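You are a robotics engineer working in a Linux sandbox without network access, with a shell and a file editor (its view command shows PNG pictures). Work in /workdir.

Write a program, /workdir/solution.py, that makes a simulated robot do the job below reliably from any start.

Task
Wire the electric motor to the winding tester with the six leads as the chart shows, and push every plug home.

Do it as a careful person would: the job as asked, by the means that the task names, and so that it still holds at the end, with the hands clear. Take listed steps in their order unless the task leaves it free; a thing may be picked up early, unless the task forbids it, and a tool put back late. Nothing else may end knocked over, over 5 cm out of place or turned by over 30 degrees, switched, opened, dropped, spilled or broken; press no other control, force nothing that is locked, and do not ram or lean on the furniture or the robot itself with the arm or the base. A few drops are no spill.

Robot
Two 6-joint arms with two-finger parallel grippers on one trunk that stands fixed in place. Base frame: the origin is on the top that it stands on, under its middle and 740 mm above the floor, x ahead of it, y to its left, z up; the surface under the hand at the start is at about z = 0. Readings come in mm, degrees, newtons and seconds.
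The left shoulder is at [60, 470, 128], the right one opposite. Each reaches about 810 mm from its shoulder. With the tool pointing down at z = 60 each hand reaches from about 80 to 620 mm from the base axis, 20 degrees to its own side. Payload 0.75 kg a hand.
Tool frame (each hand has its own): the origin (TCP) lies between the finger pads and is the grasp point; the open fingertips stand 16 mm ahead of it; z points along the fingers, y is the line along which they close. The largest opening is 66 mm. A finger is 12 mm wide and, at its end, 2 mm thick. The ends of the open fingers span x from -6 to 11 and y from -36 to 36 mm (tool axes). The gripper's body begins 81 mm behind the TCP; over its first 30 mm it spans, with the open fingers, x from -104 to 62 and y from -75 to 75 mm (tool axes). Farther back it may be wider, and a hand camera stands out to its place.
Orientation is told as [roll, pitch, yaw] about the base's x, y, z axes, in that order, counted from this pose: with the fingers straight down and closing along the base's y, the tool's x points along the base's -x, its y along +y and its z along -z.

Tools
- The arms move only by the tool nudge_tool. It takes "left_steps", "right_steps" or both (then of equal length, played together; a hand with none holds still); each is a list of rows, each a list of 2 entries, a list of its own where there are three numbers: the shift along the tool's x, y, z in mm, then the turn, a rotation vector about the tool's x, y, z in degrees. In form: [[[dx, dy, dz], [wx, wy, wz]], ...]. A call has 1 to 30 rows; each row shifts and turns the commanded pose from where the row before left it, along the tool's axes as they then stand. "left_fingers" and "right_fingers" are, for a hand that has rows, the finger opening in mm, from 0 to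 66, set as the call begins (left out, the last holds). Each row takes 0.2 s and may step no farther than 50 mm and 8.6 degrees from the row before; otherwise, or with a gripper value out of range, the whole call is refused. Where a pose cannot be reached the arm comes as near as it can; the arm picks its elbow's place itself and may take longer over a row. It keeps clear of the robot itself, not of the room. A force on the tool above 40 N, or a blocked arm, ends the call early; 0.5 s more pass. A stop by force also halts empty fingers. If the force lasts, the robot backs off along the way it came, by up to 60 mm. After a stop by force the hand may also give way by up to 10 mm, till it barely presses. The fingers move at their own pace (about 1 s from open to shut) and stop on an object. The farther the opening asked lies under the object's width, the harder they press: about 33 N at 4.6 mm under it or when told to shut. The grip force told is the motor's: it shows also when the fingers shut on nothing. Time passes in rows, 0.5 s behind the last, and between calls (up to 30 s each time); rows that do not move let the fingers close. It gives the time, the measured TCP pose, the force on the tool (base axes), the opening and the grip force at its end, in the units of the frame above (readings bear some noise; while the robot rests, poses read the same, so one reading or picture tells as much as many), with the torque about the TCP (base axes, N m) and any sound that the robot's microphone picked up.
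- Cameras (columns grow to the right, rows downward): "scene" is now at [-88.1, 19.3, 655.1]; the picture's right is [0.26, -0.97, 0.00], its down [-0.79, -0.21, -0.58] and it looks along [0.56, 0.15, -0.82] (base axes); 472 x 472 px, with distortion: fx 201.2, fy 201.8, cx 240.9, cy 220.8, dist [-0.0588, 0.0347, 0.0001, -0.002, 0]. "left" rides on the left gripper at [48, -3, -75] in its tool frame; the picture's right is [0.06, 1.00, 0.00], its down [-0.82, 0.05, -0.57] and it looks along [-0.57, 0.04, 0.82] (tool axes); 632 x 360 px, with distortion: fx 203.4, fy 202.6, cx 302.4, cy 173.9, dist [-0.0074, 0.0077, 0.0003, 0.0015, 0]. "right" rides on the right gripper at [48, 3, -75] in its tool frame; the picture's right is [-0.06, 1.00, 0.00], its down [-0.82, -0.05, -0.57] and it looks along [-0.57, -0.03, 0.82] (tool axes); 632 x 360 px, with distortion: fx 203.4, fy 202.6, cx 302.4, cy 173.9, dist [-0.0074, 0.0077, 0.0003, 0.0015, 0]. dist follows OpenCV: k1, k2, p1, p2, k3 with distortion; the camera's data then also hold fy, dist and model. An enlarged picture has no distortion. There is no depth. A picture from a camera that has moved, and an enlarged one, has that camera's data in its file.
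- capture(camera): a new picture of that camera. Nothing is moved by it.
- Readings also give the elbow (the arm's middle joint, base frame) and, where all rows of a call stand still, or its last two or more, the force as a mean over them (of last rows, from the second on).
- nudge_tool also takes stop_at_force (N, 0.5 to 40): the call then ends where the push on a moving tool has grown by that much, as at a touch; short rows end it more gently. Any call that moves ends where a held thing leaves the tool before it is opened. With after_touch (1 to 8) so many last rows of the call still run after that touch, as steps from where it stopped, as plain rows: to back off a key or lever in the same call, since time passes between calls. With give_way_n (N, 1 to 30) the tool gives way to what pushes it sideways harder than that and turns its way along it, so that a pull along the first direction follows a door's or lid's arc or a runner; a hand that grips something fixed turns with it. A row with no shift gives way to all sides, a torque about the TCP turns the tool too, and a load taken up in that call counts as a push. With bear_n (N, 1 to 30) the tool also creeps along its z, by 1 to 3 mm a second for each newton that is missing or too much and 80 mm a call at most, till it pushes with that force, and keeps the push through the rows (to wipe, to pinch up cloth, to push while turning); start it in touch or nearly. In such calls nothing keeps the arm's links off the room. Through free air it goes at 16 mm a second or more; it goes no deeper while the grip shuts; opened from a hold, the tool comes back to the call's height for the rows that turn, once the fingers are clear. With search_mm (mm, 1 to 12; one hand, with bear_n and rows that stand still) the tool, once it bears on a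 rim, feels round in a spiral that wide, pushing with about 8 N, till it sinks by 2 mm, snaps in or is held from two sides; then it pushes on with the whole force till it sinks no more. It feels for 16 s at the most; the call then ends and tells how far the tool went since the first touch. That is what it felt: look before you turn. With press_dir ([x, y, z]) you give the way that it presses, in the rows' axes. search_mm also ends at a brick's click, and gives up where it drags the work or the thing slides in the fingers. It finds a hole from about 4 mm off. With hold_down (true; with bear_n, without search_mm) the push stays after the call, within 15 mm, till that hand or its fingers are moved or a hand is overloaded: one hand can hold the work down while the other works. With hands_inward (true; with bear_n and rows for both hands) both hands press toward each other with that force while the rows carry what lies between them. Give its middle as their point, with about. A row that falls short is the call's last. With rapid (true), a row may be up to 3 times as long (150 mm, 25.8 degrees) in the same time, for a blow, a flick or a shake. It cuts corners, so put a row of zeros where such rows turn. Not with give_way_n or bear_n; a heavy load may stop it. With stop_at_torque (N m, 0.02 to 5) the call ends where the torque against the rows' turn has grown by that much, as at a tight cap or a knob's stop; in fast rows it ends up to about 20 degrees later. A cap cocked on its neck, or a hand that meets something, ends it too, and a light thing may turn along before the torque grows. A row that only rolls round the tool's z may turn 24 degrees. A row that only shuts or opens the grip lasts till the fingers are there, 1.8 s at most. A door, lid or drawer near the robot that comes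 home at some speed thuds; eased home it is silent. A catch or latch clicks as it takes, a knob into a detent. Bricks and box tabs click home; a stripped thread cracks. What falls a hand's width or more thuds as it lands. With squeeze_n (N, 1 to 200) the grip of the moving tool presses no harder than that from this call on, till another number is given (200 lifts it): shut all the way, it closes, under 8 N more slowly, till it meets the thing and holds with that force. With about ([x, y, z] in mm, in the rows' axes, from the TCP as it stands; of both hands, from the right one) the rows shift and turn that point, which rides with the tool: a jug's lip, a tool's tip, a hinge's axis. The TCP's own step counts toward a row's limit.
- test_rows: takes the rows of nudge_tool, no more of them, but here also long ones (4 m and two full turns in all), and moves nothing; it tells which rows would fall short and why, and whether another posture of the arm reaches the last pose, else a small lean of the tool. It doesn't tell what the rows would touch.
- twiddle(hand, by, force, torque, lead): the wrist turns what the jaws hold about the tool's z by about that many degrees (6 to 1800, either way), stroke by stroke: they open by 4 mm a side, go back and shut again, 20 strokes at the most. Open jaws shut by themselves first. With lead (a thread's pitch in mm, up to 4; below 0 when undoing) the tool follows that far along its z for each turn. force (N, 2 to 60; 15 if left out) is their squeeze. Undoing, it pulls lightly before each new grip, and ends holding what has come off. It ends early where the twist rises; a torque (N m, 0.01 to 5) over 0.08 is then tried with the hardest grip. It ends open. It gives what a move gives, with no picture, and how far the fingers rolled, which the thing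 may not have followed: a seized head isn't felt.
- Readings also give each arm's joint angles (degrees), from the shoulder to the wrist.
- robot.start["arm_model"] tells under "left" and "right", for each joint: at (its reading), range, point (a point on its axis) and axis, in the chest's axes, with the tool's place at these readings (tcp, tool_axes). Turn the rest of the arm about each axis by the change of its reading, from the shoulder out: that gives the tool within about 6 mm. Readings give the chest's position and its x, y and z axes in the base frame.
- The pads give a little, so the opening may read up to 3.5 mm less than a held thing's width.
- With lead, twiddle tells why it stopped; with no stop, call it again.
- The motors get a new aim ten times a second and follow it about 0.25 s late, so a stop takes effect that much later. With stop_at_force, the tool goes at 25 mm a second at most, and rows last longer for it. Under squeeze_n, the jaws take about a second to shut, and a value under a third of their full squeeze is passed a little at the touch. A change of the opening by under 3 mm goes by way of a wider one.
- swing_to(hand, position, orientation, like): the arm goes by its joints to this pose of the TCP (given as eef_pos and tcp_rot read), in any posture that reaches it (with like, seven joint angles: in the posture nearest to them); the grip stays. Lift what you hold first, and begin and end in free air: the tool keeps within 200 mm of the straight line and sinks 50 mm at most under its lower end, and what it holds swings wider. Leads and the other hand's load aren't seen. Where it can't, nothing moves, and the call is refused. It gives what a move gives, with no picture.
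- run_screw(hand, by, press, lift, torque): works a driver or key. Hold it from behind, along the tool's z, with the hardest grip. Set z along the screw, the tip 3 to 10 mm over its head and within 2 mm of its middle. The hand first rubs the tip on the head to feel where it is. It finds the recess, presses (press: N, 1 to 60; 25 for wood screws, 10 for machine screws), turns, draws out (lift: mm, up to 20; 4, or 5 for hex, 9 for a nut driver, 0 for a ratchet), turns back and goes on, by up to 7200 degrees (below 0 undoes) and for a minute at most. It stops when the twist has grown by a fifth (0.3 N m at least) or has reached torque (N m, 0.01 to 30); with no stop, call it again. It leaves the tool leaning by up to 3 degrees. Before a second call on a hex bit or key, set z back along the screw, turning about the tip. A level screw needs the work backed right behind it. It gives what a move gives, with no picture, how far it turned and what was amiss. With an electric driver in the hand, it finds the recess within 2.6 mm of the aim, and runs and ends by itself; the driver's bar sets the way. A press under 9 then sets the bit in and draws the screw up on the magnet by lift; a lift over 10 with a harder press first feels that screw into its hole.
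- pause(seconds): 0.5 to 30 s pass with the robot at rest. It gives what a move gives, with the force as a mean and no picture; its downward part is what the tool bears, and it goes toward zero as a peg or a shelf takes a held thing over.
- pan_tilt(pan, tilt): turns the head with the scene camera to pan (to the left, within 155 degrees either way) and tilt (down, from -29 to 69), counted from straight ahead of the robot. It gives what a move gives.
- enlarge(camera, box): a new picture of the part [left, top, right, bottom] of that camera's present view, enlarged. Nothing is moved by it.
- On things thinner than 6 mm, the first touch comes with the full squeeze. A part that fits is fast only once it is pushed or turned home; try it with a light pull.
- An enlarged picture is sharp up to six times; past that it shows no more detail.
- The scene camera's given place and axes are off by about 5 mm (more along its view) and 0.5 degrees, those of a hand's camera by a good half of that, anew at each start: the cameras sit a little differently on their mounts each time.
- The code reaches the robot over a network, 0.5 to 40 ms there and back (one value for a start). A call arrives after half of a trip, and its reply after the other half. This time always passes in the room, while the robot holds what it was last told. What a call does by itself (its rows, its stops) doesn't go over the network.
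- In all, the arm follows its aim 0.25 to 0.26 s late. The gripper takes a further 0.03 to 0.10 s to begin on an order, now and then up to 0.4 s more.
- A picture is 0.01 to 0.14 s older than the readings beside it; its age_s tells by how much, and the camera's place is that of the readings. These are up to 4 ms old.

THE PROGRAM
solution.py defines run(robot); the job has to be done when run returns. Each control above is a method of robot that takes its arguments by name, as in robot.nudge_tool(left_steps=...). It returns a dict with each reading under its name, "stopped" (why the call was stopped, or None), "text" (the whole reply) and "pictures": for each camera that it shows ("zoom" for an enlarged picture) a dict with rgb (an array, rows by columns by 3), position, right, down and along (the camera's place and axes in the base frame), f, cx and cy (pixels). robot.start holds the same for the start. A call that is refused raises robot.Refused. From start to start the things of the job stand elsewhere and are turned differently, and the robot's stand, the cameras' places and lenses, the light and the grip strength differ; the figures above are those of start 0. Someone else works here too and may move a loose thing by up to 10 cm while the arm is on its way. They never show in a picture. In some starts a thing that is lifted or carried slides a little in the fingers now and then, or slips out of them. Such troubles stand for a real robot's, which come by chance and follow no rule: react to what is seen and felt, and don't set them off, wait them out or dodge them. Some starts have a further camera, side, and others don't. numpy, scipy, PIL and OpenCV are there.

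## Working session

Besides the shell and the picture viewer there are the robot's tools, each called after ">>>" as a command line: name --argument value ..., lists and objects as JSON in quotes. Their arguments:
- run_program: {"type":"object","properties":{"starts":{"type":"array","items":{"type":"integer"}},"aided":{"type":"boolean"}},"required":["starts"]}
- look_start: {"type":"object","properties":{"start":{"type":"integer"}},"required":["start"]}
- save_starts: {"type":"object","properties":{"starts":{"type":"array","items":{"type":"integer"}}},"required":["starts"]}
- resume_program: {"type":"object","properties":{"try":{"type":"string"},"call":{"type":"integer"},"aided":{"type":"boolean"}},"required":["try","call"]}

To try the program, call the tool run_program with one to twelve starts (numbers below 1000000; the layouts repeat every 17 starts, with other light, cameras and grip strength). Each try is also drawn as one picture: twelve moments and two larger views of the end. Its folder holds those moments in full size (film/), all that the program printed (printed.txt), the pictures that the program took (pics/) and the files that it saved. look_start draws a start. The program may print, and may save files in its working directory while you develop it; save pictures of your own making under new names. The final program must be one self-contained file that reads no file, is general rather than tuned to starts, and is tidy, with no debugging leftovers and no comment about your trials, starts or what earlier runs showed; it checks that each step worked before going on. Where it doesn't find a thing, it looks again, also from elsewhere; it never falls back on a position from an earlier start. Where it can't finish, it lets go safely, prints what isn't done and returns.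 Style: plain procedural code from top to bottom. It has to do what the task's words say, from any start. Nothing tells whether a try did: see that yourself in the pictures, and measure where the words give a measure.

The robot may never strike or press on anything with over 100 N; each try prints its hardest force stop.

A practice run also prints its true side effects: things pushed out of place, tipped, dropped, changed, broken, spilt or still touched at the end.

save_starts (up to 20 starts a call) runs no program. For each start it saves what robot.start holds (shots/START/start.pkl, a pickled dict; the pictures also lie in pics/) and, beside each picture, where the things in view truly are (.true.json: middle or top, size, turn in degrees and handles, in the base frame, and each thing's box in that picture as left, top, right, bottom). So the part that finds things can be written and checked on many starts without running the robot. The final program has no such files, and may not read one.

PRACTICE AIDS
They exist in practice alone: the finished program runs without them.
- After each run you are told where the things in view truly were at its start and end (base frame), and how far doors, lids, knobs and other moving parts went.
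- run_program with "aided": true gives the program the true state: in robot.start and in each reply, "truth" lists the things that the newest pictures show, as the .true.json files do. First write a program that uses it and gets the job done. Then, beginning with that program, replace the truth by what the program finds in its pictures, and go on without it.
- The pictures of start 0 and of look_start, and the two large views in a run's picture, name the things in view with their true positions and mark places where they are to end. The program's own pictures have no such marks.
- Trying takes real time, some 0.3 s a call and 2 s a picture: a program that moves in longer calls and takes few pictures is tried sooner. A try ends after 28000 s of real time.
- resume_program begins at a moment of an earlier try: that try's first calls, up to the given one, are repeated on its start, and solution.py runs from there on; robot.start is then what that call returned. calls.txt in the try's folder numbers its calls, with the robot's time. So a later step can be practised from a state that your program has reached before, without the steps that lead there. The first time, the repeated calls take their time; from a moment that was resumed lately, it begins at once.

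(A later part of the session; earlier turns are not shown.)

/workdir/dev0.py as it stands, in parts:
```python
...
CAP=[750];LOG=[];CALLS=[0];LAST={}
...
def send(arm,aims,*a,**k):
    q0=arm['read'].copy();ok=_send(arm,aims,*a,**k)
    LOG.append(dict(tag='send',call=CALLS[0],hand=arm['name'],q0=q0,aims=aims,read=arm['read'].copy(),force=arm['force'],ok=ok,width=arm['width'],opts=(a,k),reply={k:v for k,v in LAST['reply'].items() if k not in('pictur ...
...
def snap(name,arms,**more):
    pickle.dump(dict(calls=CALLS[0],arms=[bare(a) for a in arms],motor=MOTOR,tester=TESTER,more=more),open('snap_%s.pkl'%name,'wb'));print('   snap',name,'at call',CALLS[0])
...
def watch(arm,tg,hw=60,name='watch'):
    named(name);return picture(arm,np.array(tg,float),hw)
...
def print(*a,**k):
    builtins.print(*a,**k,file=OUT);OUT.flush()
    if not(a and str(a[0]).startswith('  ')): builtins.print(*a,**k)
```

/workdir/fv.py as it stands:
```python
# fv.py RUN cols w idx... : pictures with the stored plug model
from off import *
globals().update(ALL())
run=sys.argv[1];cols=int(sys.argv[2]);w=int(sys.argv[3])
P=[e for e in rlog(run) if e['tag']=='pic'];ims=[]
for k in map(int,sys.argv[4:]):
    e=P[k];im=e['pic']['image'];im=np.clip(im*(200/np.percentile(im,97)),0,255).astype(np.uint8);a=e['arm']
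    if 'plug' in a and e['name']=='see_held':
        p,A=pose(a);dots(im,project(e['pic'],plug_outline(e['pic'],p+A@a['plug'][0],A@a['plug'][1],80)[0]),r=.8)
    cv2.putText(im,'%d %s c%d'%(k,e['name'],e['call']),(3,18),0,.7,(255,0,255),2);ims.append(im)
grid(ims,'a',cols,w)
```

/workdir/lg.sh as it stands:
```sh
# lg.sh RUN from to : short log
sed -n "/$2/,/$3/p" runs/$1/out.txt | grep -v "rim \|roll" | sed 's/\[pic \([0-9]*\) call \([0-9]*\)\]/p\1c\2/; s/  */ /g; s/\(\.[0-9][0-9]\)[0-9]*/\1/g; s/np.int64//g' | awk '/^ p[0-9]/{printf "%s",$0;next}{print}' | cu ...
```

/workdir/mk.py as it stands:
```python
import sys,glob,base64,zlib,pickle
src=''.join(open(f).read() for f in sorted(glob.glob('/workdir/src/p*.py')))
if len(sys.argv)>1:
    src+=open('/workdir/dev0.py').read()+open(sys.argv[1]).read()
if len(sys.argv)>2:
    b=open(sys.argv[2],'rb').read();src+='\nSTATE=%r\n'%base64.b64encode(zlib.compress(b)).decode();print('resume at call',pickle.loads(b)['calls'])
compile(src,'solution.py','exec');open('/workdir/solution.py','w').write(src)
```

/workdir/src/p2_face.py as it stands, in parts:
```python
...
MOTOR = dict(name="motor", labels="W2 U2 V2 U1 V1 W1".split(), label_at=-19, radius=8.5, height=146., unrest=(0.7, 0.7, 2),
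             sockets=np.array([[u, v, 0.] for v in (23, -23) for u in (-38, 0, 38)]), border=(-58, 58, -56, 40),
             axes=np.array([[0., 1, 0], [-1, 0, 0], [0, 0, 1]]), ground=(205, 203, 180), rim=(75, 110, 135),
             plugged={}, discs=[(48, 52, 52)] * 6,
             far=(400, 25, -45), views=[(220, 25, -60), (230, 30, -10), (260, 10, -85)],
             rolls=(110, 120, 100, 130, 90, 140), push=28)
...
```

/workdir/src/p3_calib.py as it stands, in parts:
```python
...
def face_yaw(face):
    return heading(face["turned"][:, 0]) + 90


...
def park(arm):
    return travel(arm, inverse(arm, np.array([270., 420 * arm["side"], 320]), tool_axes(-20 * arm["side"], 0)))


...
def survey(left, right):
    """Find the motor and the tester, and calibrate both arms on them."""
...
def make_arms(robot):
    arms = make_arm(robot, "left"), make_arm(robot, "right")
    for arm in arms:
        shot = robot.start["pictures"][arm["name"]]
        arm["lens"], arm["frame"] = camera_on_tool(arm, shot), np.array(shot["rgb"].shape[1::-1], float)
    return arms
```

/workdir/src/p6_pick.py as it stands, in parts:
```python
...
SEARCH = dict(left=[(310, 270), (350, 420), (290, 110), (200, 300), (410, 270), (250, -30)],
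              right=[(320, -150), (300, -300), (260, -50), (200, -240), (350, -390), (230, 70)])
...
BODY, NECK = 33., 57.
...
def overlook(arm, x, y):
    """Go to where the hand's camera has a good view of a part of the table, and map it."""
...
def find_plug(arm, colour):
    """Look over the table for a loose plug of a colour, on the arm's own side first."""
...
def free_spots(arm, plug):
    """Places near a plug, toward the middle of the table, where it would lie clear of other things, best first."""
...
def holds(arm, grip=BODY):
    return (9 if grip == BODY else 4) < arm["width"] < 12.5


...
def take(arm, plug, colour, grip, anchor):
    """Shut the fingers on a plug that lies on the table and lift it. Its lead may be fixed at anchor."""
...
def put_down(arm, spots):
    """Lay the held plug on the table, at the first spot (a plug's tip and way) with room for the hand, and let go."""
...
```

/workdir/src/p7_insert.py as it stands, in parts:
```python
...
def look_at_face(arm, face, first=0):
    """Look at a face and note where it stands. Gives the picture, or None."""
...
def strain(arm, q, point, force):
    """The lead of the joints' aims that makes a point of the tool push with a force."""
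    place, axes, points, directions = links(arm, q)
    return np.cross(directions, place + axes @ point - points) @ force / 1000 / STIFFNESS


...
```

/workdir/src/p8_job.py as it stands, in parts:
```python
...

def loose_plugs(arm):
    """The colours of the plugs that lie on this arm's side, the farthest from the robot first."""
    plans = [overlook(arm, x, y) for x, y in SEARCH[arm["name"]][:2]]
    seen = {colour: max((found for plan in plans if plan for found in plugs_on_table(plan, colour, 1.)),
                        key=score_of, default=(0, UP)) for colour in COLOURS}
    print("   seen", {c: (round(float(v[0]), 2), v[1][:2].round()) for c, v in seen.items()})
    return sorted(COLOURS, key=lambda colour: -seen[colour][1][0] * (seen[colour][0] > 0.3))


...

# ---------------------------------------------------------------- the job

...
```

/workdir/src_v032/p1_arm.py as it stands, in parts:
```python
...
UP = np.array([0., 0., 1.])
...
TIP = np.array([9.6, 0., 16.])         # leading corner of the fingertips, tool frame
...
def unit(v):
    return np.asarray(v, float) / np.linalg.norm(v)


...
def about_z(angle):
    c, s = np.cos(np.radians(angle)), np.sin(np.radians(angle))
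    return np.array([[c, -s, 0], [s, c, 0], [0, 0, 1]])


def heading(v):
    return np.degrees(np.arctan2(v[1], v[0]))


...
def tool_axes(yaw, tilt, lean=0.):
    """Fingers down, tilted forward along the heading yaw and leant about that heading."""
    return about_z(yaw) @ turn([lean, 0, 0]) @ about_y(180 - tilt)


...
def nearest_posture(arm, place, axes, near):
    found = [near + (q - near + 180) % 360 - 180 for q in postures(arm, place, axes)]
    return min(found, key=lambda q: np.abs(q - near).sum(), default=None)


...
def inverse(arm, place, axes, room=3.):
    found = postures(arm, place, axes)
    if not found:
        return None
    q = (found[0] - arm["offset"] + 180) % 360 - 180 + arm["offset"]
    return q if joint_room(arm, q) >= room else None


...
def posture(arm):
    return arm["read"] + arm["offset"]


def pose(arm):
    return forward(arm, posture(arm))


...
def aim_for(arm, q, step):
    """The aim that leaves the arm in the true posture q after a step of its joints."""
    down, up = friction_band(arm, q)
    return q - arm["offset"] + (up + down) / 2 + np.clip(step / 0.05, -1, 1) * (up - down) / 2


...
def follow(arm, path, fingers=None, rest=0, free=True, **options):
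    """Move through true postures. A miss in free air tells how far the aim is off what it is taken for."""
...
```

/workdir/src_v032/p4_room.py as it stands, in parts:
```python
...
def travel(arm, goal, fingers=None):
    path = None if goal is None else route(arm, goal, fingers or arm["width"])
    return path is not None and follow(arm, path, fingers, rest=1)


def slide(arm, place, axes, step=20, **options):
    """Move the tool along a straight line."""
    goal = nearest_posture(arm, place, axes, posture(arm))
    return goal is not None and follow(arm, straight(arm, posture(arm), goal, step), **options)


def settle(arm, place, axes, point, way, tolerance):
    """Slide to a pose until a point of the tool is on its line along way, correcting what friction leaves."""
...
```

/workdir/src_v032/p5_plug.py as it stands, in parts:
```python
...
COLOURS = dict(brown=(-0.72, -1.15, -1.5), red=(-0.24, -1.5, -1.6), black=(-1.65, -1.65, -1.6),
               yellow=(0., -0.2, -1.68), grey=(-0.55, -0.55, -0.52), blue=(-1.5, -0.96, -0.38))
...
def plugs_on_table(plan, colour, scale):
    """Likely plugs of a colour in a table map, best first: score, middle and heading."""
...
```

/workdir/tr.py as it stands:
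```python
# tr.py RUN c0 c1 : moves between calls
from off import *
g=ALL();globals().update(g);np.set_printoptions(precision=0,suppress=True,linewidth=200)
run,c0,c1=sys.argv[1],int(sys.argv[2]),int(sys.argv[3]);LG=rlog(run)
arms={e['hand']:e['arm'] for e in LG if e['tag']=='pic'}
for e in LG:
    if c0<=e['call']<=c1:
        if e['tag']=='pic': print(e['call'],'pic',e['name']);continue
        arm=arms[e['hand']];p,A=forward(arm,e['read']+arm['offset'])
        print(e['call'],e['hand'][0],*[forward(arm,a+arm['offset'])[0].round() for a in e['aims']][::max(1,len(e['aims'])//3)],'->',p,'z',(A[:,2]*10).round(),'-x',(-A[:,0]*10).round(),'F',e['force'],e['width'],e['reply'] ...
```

View /workdir/v/a.png

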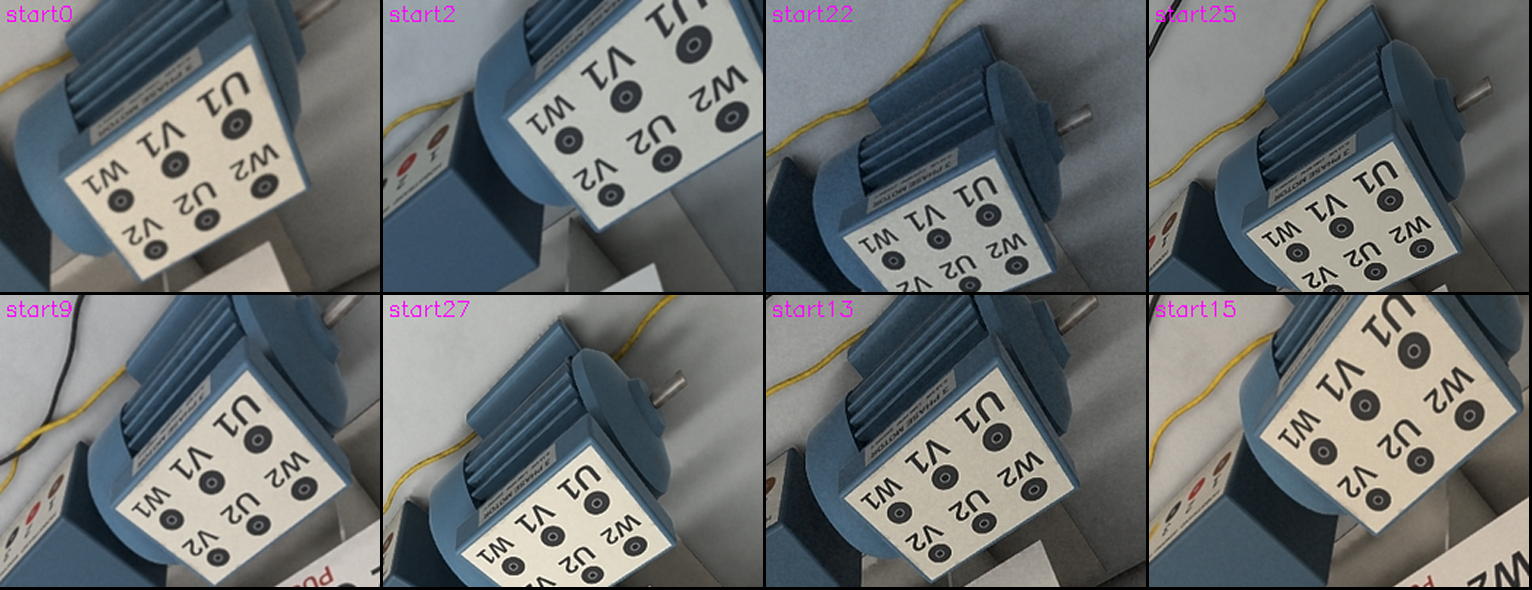

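```bash
cd /workdir && cp -r src src_v034 && python - <<'EOF'
s=open('src/p8_job.py').read()
a=s.index('def loose_plugs');b=s.index('# ---------------------------------------------------------------- the job')
s=s[:a]+'''SHAFT = np.array([-98., -10, -83])      # where it is gripped, in the axes of the motor's face


def loose_plugs(arm):
    """Where the plugs lie on this arm's side, by colour, the farthest from the robot first."""
    plans = [overlook(arm, x, y) for x, y in SEARCH[arm["name"]][:2]]
    seen = {colour: max((found for plan in plans if plan for found in plugs_on_table(plan, colour, 1.)),
                        key=score_of, default=(0, UP)) for colour in COLOURS}
    print("   seen", {c: (round(float(v[0]), 2), v[1][:2].round()) for c, v in seen.items()})
    return {colour: seen[colour][1] for colour in sorted(COLOURS, key=lambda c: -seen[c][1][0] * (seen[c][0] > 0.25))}


def motor_leans():
    print("   lean", np.degrees(MOTOR["turned"][:2, 2]), MOTOR["place"], face_yaw(MOTOR))
    return MOTOR["turned"][2, 2] < np.cos(np.radians(0.85))


def neck_of(arm):
    place, axes = pose(arm)
    return place + axes @ (arm["plug"][0] - NECK * arm["plug"][1])


def grip_shaft(arm):
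    """Shut the fingers on the motor's shaft."""
    shaft = MOTOR["place"] + MOTOR["turned"] @ SHAFT
    for tilt in (45, 35, 55):
        axes = tool_axes(face_yaw(MOTOR) - 90, tilt)
        if travel(arm, inverse(arm, shaft - 50 * axes[:, 2], axes), 36):
            settle(arm, shaft - 25 * axes[:, 2], axes, TIP, axes[:, 2], 1.5)
            slide(arm, shaft, axes, 8, stop_at_force=15)
            send(arm, [], 0, rest=5)
            print("   shaft", tilt, arm["width"], pose(arm)[0] - shaft)
            return 9 < arm["width"] < 20
    return False


def raise_shaft(arm, start, height):
    """Bring the gripped shaft to a height over where it rests, the motor rocking on the far ends of its feet."""
    place, axes = start
    goal, force = place + height * (UP + 0.5 * MOTOR["turned"][:, 0]), 9. * (height > 0)
    for _ in range(4):
        q = nearest_posture(arm, goal, axes, posture(arm))
        send(arm, [aim_for(arm, q, q - posture(arm)) + strain(arm, q, np.zeros(3), force * UP)], rest=2)
        short = (goal - pose(arm)[0])[2]
        print("   raise", force, pose(arm)[0] - place, arm["force"], arm["width"])
        if short < 3 or not height:
            break
        force += 3.5


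def draw_out(arm, far_plug):
    """Draw a held lead toward the robot till it lies straight and its far plug has begun to follow."""
    corner = (MOTOR["place"] + MOTOR["turned"] @ [47, -80, 0]) * [1, 1, 0]
    leg = (neck_of(arm) - corner) * [1, 1, 0]
    length = np.linalg.norm(leg)
    bearing = max(205, 180 + np.degrees(np.arccos(min((corner[0] - 160) / (length + 50), 1))))
    spots = [corner + (length - 10) * about_z(b)[:, 0] for b in np.linspace(heading(leg) % 360, bearing, 4)[1:]]
    spots += [corner + (length + more) * about_z(bearing)[:, 0] for more in (10, 30, 50)]
    while np.linalg.norm(spots[-1] - far_plug) < 600:
        spots.append(spots[-1] + [0, -25, 0])
    for spot in spots:
        axes = tool_axes(heading(corner - spot), 15)
        place = spot + 28 * UP - axes @ (arm["plug"][0] - NECK * arm["plug"][1])
        slide(arm, place, axes, rest=1, free=False)
        print("   draw", spot, arm["force"], arm["width"], arm["reply"]["left_ft_force"], arm["reply"]["left_eef_pos"])
        if not holds(arm, NECK) or arm["force"] @ unit(corner - spot) > 22:
            break
    slide(arm, place + 20 * UP + 20 * unit(corner - spot), axes, free=False)


def free_lead(left, right, colour, far_plug):
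    """Hold the motor up by its shaft and draw a lead from under it."""
    plug = find_plug(right, colour)
    if plug is None or not take(right, plug, colour, NECK, None):
        return
    spots = free_spots(right, plug)
    if grip_shaft(left):
        start = pose(left)
        raise_shaft(left, start, 18)
        draw_out(right, far_plug)
        for height in (8, 0):
            raise_shaft(left, start, height)
    send(left, [], 36, rest=3)
    place, axes = pose(left)
    slide(left, place - 50 * axes[:, 2], axes)
    put_down(right, spots)
    park(right)


def free_motor(left, right):
    """Where the motor leans, it stands on the hindmost lead: free that."""
    for _ in range(4):
        if not motor_leans():
            break
        free_lead(left, right, *next(iter(loose_plugs(left).items())))
        look_at_face(left, MOTOR)


'''+s[b:]
open('src/p8_job.py','w').write(s)
EOF
cat > e29.py <<'EOF'
CAP[0]=120
_grip=grip_shaft
def grip_shaft(l):
    ok=_grip(l);watch(l,pose(l)[0],70);return ok
def experiment(robot):
    L,R=make_arms(robot)
    survey(L,R);snap('survey',(L,R));p0,y0=MOTOR['place'].copy(),face_yaw(MOTOR)
    free_lead(L,R,*next(iter(loose_plugs(L).items())));look_at_face(L,MOTOR)
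    print('lean',np.degrees(MOTOR["turned"][:2,2]),MOTOR['place']-p0,round(face_yaw(MOTOR)-y0,1),CALLS[0],L['heard'])
    overlook(L,350,230)
EOF
python mk.py e29.py
```

```text
(no output)
```

>>> run_program --starts '[19,27]'

```text
start 19: the program ran to its end; ended at 92 s after 53 calls; force stops 0; side effects: none; picture: runs/036_start19/film.png
truly, at the start (base frame, mm): grey lead middle [193.0, 131.0, 2.0]; grey plug middle [179.0, 412.0, 6.0], turned -178.0 degrees; grey plug middle [208.0, -149.0, 6.0], turned -178.0 degrees; red lead middle [239.0, 149.0, 2.0]; red plug middle [239.0, 430.0, 6.0], turned 179.0 degrees; red plug middle [240.0, -132.0, 6.0], turned 179.0 degrees; brown lead middle [284.0, 59.0, 2.0]; brown plug middle [286.0, 340.0, 6.0], turned 178.0 degrees; brown plug middle [283.0, -222.0, 6.0], turned 178.0 degrees; blue lead middle [317.0, 197.0, 2.0]; blue plug middle [322.0, 478.0, 6.0], turned 178.0 degrees; blue plug middle [314.0, -84.0, 6.0], turned 178.0 degrees; black lead middle [331.0, 75.0, 2.0]; black plug middle [344.0, 356.0, 6.0], turned 176.0 degrees; black plug middle [318.0, -206.0, 6.0], turned 176.0 degrees; yellow lead middle [433.0, 171.0, 3.0]
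truly, at the end (base frame, mm): grey lead middle [193.0, 131.0, 2.0]; grey plug middle [179.0, 412.0, 6.0], turned -178.0 degrees; grey plug middle [208.0, -149.0, 6.0], turned -178.0 degrees; red lead middle [239.0, 149.0, 2.0]; red plug middle [239.0, 430.0, 6.0], turned 179.0 degrees; red plug middle [240.0, -132.0, 6.0], turned 179.0 degrees; brown lead middle [284.0, 59.0, 2.0]; brown plug middle [286.0, 340.0, 6.0], turned 178.0 degrees; brown plug middle [283.0, -222.0, 6.0], turned 178.0 degrees; blue lead middle [317.0, 197.0, 2.0]; blue plug middle [322.0, 478.0, 6.0], turned 178.0 degrees; blue plug middle [314.0, -84.0, 6.0], turned 178.0 degrees; black lead middle [331.0, 75.0, 2.0]; black plug middle [344.0, 356.0, 6.0], turned 176.0 degrees; black plug middle [318.0, -206.0, 6.0], turned 176.0 degrees; yellow lead middle [410.0, 176.0, 3.0]
lean [ 0.3  -2.68] [-0.7   0.37 -0.12] 0.1 51

start 27: the program ran to its end; ended at 96 s after 55 calls; force stops 0; side effects: none; picture: runs/036_start27/film.png
truly, at the start (base frame, mm): grey lead middle [210.0, 33.0, 2.0]; grey plug middle [198.0, 314.0, 6.0], turned -178.0 degrees; grey plug middle [223.0, -248.0, 6.0], turned -178.0 degrees; red lead middle [176.0, -2.0, 3.0]; red plug middle [246.0, 268.0, 6.0], turned 170.0 degrees; red plug middle [149.0, -277.0, 6.0], turned -178.0 degrees; brown lead middle [270.0, 8.0, 2.0]; brown plug middle [285.0, 289.0, 6.0], turned 176.0 degrees; brown plug middle [257.0, -272.0, 6.0], turned 176.0 degrees; blue lead middle [311.0, 76.0, 2.0]; blue plug middle [320.0, 356.0, 6.0], turned 179.0 degrees; blue plug middle [291.0, -204.0, 6.0], turned 173.0 degrees; black lead middle [334.0, -34.0, 2.0]; black plug middle [336.0, 245.0,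 6.0], turned -174.0 degrees; black plug middle [315.0, -313.0, 6.0], turned 176.0 degrees; yellow lead middle [464.0, 142.0, 2.0]
truly, at the end (base frame, mm): grey lead middle [210.0, 33.0, 2.0]; grey plug middle [198.0, 314.0, 6.0], turned -178.0 degrees; grey plug middle [223.0, -248.0, 6.0], turned -178.0 degrees; red lead middle [176.0, -2.0, 3.0]; red plug middle [246.0, 268.0, 6.0], turned 170.0 degrees; red plug middle [149.0, -277.0, 6.0], turned -178.0 degrees; brown lead middle [270.0, 8.0, 2.0]; brown plug middle [285.0, 289.0, 6.0], turned 176.0 degrees; brown plug middle [257.0, -272.0, 6.0], turned 176.0 degrees; blue lead middle [311.0, 76.0, 2.0]; blue plug middle [320.0, 356.0, 6.0], turned 179.0 degrees; blue plug middle [291.0, -204.0, 6.0], turned 173.0 degrees; black lead middle [334.0, -34.0, 2.0]; black plug middle [336.0, 245.0, 6.0], turned -174.0 degrees; black plug middle [315.0, -313.0, 6.0], turned 176.0 degrees; yellow lead middle [451.0, 134.0, 3.0]
lean [1.89 0.2 ] [-4.16 -7.36 -0.15] 5.4 53
```

```bash
cd /workdir; for r in 19 27; do echo "=== $r"; bash lg.sh 036_start$r seen zzz | grep -v "on table"; done
```

```text
=== 19
 seen {'brown': (0.54, array([288., 338.])), 'red': (0.54, array([240., 428.])), 'black': (0.41, array([346., 354.])), 'yellow': (0.37, arra
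 p12c29 candidate 0.47 [ 402.5 -102.5 6. ] 270.0
 grasp 57.0 (18, (-31), 0)
 closed 5.8 [0.94 2.19 4.31] [-4.8 -3.7 6.2] yellow
 shaft 45 8.9 [ 1.07 0.98 -1.34]
 p15c42 p16c51 face 1.00 of 0.91 [-0.7 0.37 -0.12] [0.09 0.05 0.06]
lean [ 0.3 -2.68] [-0.7 0.37 -0.12] 0.1 51 
 p17c53
=== 27
 seen {'brown': (0.46, array([286., 288.])), 'red': (0.43, array([246., 266.])), 'black': (0.44, array([338., 240.])), 'yellow': (0.3, array
 p12c29 candidate 0.47 [ 408.5 -128.5 6. ] 258.0
 grasp 57.0 (18, (-24), 0)
 closed 5.8 [-0.35 1.95 4.25] [-3.8 -3.1 3.7] yellow
 shaft 45 8.6 [ 1.58 1.36 -0.86]
 p15c44 p16c53 face 1.00 of 0.95 [-4.16 -7.36 -0.15] [-0.07 0.08 5.4 ]
lean [1.89 0.2 ] [-4.16 -7.36 -0.15] 5.4 53 
 p17c55
```

```bash
cd /workdir && sed -i 's/return 9 < arm\["width"\] < 20/return 5 < arm["width"] < 20/' src/p8_job.py && python fv.py 036_start19 2 500 15 17 && cp v/a.png v/b.png && python mk.py e29.py; python tr.py 036_start27 36 52
```

```text
36 r [ 407. -101.   48.] -> [ 405. -105.   28.] z [ 4.  2. -9.] -x [ 1. 10.  3.] F [ 4.  5. -2.] 13.8 
37 r [ 410. -103.   29.] [ 412. -103.   25.] [ 415. -103.   21.] -> [ 408. -105.   21.] z [ 4.  2. -9.] -x [ 1. 10.  3.] F [-10.  -9.  11.] 14.1 
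38 r -> [ 410. -104.   19.] z [ 4.  2. -9.] -x [ 1. 10.  3.] F [-4. -3.  4.] 5.8 
39 r [408. -94.  55.] [402. -91.  67.] [397. -87.  79.] -> [393. -94.  53.] z [ 4.  2. -9.] -x [ 1. 10.  3.] F [ 0. -0. -4.] 5.8 
40 l [513. 306. 102.] -> [510. 309. 101.] z [-0. -7. -7.] -x [-0. -7.  7.] F [1. 1. 2.] 36.0 
41 l [511. 298.  94.] [512. 288.  84.] -> [512. 291.  82.] z [-0. -7. -7.] -x [-0. -7.  7.] F [2. 1. 1.] 36.0 
42 l [512. 285.  80.] [512. 280.  75.] [511. 275.  71.] [511. 271.  67.] -> [512. 274.  65.] z [-0. -7. -7.] -x [-0. -7.  7.] F [1. 1. 3.] 35.8 
43 l -> [512. 273.  63.] z [-0. -7. -7.] -x [-0. -7.  7.] F [2. 3. 6.] 8.6 
44 pic watch
45 l -> [511. 273.  63.] z [-0. -7. -7.] -x [-0. -7.  7.] F [1. 2. 2.] 35.5 
46 l [517. 286.  98.] [517. 298. 109.] [517. 310. 120.] -> [511. 306.  94.] z [-0. -7. -7.] -x [-0. -7.  7.] F [ 0. -2. -2.] 35.5 
47 r [396. -91. 101.] [374. -90. 143.] [372. -90.  79.] -> [371. -89.  50.] z [ 0.  3. -9.] -x [-0.  9.  3.] F [1. 1. 3.] 5.8 
48 r [373. -90.  45.] [373. -90.  38.] [373. -91.  31.] [373. -91.  24.] -> [374. -92.  23.] z [  0.   3. -10.] -x [ 0. 10.  3.] F [1. 1. 3.] 5.8 
49 r -> [373. -91.  22.] z [-0.  3. -9.] -x [0. 9. 3.] F [-1. -0.  2.] 19.7 
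50 r [378. -87.  61.] [377. -88.  76.] [377. -88.  91.] -> [373. -92.  65.] z [ -0.   3. -10.] -x [ 0. 10.  3.] F [-0. -0. -3.] 19.7 
51 r [376. -89. 113.] [375. -90. 138.] [ 267. -422.  323.] -> [ 272. -420.  320.] z [ -0.   0. -10.] -x [9. 3. 0.] F [4. 1. 4.] 19.7 
52 l [513. 306. 141.] [489. 218. 330.] [490. 218. 301.] -> [494. 215. 282.] z [ 2. -4. -9.] -x [ 4. -8.  4.] F [ 7. -2.  3.] 65.6 
```

View /workdir/v/b.png

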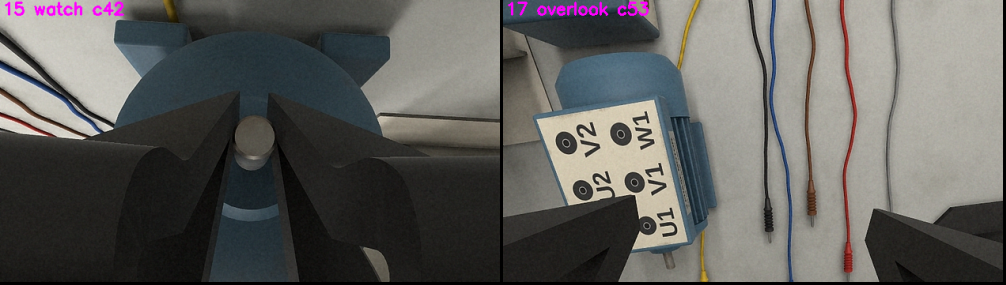

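>>> run_program --starts '[19,27]'

```text
start 19: the program ran to its end; ended at 115 s after 69 calls; force stops 0; side effects: none; picture: runs/037_start19/film.png
truly, at the start (base frame, mm): grey lead middle [193.0, 131.0, 2.0]; grey plug middle [179.0, 412.0, 6.0], turned -178.0 degrees; grey plug middle [208.0, -149.0, 6.0], turned -178.0 degrees; red lead middle [239.0, 149.0, 2.0]; red plug middle [239.0, 430.0, 6.0], turned 179.0 degrees; red plug middle [240.0, -132.0, 6.0], turned 179.0 degrees; brown lead middle [284.0, 59.0, 2.0]; brown plug middle [286.0, 340.0, 6.0], turned 178.0 degrees; brown plug middle [283.0, -222.0, 6.0], turned 178.0 degrees; blue lead middle [317.0, 197.0, 2.0]; blue plug middle [322.0, 478.0, 6.0], turned 178.0 degrees; blue plug middle [314.0, -84.0, 6.0], turned 178.0 degrees; black lead middle [331.0, 75.0, 2.0]; black plug middle [344.0, 356.0, 6.0], turned 176.0 degrees; black plug middle [318.0, -206.0, 6.0], turned 176.0 degrees; yellow lead middle [433.0, 171.0, 3.0]
truly, at the end (base frame, mm): grey lead middle [193.0, 131.0, 2.0]; grey plug middle [179.0, 412.0, 6.0], turned -178.0 degrees; grey plug middle [208.0, -149.0, 6.0], turned -178.0 degrees; red lead middle [239.0, 149.0, 2.0]; red plug middle [239.0, 430.0, 6.0], turned 179.0 degrees; red plug middle [240.0, -132.0, 6.0], turned 179.0 degrees; brown lead middle [284.0, 59.0, 2.0]; brown plug middle [286.0, 340.0, 6.0], turned 178.0 degrees; brown plug middle [283.0, -222.0, 6.0], turned 178.0 degrees; blue lead middle [317.0, 197.0, 2.0]; blue plug middle [322.0, 478.0, 6.0], turned 178.0 degrees; blue plug middle [314.0, -84.0, 6.0], turned 117.0 degrees; black lead middle [331.0, 75.0, 2.0]; black plug middle [344.0, 356.0, 6.0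], turned 176.0 degrees; black plug middle [318.0, -206.0, 6.0], turned 176.0 degrees; yellow lead middle [349.0, 114.0, 5.0]
lean [ 0.4  -4.09] [-1.1  -2.24  0.82] 0.8 67

start 27: the program ran to its end; ended at 114 s after 68 calls; force stops 0; side effects: none; picture: runs/037_start27/film.png
truly, at the start (base frame, mm): grey lead middle [210.0, 33.0, 2.0]; grey plug middle [198.0, 314.0, 6.0], turned -178.0 degrees; grey plug middle [223.0, -248.0, 6.0], turned -178.0 degrees; red lead middle [176.0, -2.0, 3.0]; red plug middle [246.0, 268.0, 6.0], turned 170.0 degrees; red plug middle [149.0, -277.0, 6.0], turned -178.0 degrees; brown lead middle [270.0, 8.0, 2.0]; brown plug middle [285.0, 289.0, 6.0], turned 176.0 degrees; brown plug middle [257.0, -272.0, 6.0], turned 176.0 degrees; blue lead middle [311.0, 76.0, 2.0]; blue plug middle [320.0, 356.0, 6.0], turned 179.0 degrees; blue plug middle [291.0, -204.0, 6.0], turned 173.0 degrees; black lead middle [334.0, -34.0, 2.0]; black plug middle [336.0, 245.0, 6.0], turned -174.0 degrees; black plug middle [315.0, -313.0, 6.0], turned 176.0 degrees; yellow lead middle [464.0, 142.0, 2.0]
truly, at the end (base frame, mm): grey lead middle [210.0, 33.0, 2.0]; grey plug middle [198.0, 314.0, 6.0], turned -178.0 degrees; grey plug middle [223.0, -248.0, 6.0], turned -178.0 degrees; red lead middle [176.0, -2.0, 3.0]; red plug middle [246.0, 268.0, 6.0], turned 170.0 degrees; red plug middle [149.0, -277.0, 6.0], turned -178.0 degrees; brown lead middle [270.0, 8.0, 2.0]; brown plug middle [285.0, 289.0, 6.0], turned 176.0 degrees; brown plug middle [257.0, -272.0, 6.0], turned 176.0 degrees; blue lead middle [311.0, 76.0, 2.0]; blue plug middle [320.0, 356.0, 6.0], turned 179.0 degrees; blue plug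 middle [291.0, -204.0, 6.0], turned 173.0 degrees; black lead middle [333.0, -34.0, 2.0]; black plug middle [336.0, 245.0, 6.0], turned -173.0 degrees; black plug middle [315.0, -313.0, 6.0], turned 176.0 degrees; yellow lead middle [400.0, 149.0, 5.0]
lean [0.03 0.06] [-4.3   0.18 -1.96] -0.5 66
```

```bash
cd /workdir; for r in 19 27; do echo "=== $r"; bash lg.sh 037_start$r shaft zzz | grep -v "on table"; done
```

```text
=== 19
 shaft 45 9.0 [ 1.04 1.15 -1.23]
 p15c42 raise 9.0 [-0.26 -4.71 8.89] [ 1.4 2.9 -17.9] 8.9
 raise 12.5 [-0.36 -4.82 9.09] [ 7.3 3.9 -18. ] 8.9
 raise 16.0 [-0.57 -4.95 9.19] [ 6.6 4.6 -20.3] 8.9
 raise 19.5 [-0.96 -5.38 10.03] [ 2.5 2.9 -21.8] 8.9
 draw [318.06 -52.18 0. ] [-3.4 -4.4 -0.6] 5.5 [3.5, 0.4, -21.9] [454.8, 359.2, 65.4]
 draw [255.88 -24.75 0. ] [-1.8 -4.6 -0.2] 5.5 [3.3, 1.9, -21.6] [454.9, 359.0, 66.1]
 draw [202.02 16.69 0. ] [-1.1 -6. 0.5] 5.5 [3.2, 1.3, -20.8] [454.9, 358.8, 66.6]
 draw [188.01 2.41 0. ] [ 1.3 4.9 -1.3] 5.5 [3.4, 1.3, -20.5] [454.9, 358.4, 66.8]
 draw [174.01 -11.87 0. ] [ 0.7 7.1 -0.3] 5.5 [2.8, 0.0, -20.7] [454.9, 358.3, 67.1]
 draw [160. -26.14 0. ] [ 1.3 5.7 -1.3] 5.5 [4.6, 1.9, -20.8] [454.9, 358.3, 67.3]
 draw [160. -51.14 0. ] [ 0.3 5.8 -1.3] 5.5 [4.7, 2.7, -21.2] [455.0, 358.1, 67.6]
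 draw [160. -76.14 0. ] [ 0. 4.5 -1.8] 5.5 [5.0, 2.7, -18.8] [455.0, 358.0, 68.1]
 draw [ 160. -101.14 0. ] [ 0.1 5.1 -2.4] 5.5 [4.3, 2.1, -20.1] [455.0, 357.9, 68.4]
 raise 9.0 [-0.65 -3.41 7.68] [ 1.7 0.6 -6.5] 9.0
 raise 0.0 [-0.51 -0.53 1.75] [-0.2 1.6 6.9] 8.9
 p16c67 face 1.00 of 0.95 [-1.1 -2.24 0.82] [1.53 0.09 0.78]
lean [ 0.4 -4.09] [-1.1 -2.24 0.82] 0.8 67 
 p17c69
=== 27
 shaft 45 8.6 [ 1.28 0.55 -0.41]
 p15c42 raise 9.0 [-0.85 -4.92 10.33] [ -0.9 2.3 -13.2] 8.6
 raise 12.5 [-0.81 -7.3 15.29] [ -0.8 0.8 -12.9] 8.6
 draw [331.16 -64.24 0. ] [-2.8 -4.7 -0.3] 5.8 [-1.6, 1.5, -12.3] [514.5, 265.3, 83.9]
 draw [273.86 -21.12 0. ] [-2.1 -5.1 -0.9] 5.8 [-1.2, 0.7, -12.0] [514.7, 264.7, 84.9]
 draw [233.4 38.09 0. ] [-1.5 -8.4 -0.6] 5.4 [-0.7, 0.8, -11.5] [514.6, 264.5, 85.4]
 draw [215.27 29.64 0. ] [ 9.9 10.8 -1.9] 5.4 [1.3, 1.4, -14.6] [514.7, 264.3, 85.9]
 draw [197.15 21.19 0. ] [10.9 12.1 -2. ] 5.4 [0.1, 0.4, -14.0] [514.9, 264.1, 86.3]
 draw [179.02 12.73 0. ] [ 8.2 10.1 -2. ] 5.4 [-0.4, -0.9, -15.6] [515.0, 263.9, 86.7]
 draw [179.02 -12.27 0. ] [ 1.2 6.7 -0.6] 5.4 [-0.6, -1.2, -18.6] [515.1, 263.9, 86.8]
 draw [179.02 -37.27 0. ] [ 1.1 6.3 -1.5] 5.4 [0.9, -1.8, -19.1] [515.0, 263.9, 86.9]
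 draw [179.02 -62.27 0. ] [ 0.4 5.6 -0.6] 5.4 [0.6, -0.9, -18.5] [515.0, 263.9, 87.0]
 draw [179.02 -87.27 0. ] [ 0.9 6. -1.6] 5.4 [0.4, -0.9, -18.8] [515.0, 263.9, 87.0]
 raise 9.0 [-1.01 -4.12 8.94] [-1.4 0. -7.4] 8.8
 raise 0.0 [-0.42 1.37 -1.88] [-2.1 2.8 3. ] 8.6
 p16c66 face 0.99 of 0.90 [-4.3 0.18 -1.96] [-0.19 -1.76 -0.48]
lean [0.03 0.06] [-4.3 0.18 -1.96] -0.5 66 
 p17c68
```

```bash
cd /workdir && wc -l src/*.py && ls runs | tail -20
```

```text
  203 src/p1_arm.py
  176 src/p2_face.py
  114 src/p3_calib.py
  152 src/p4_room.py
  158 src/p5_plug.py
  180 src/p6_pick.py
  195 src/p7_insert.py
  172 src/p8_job.py
 1350 total
030_start1
030_start3
030_start4
030_start6
031_start4
032_start0
032_start10
032_start2
032_start7
033_start19
033_start22
033_start25
033_start27
034_start19
034_start27
035_start19
036_start19
036_start27
037_start19
037_start27
```

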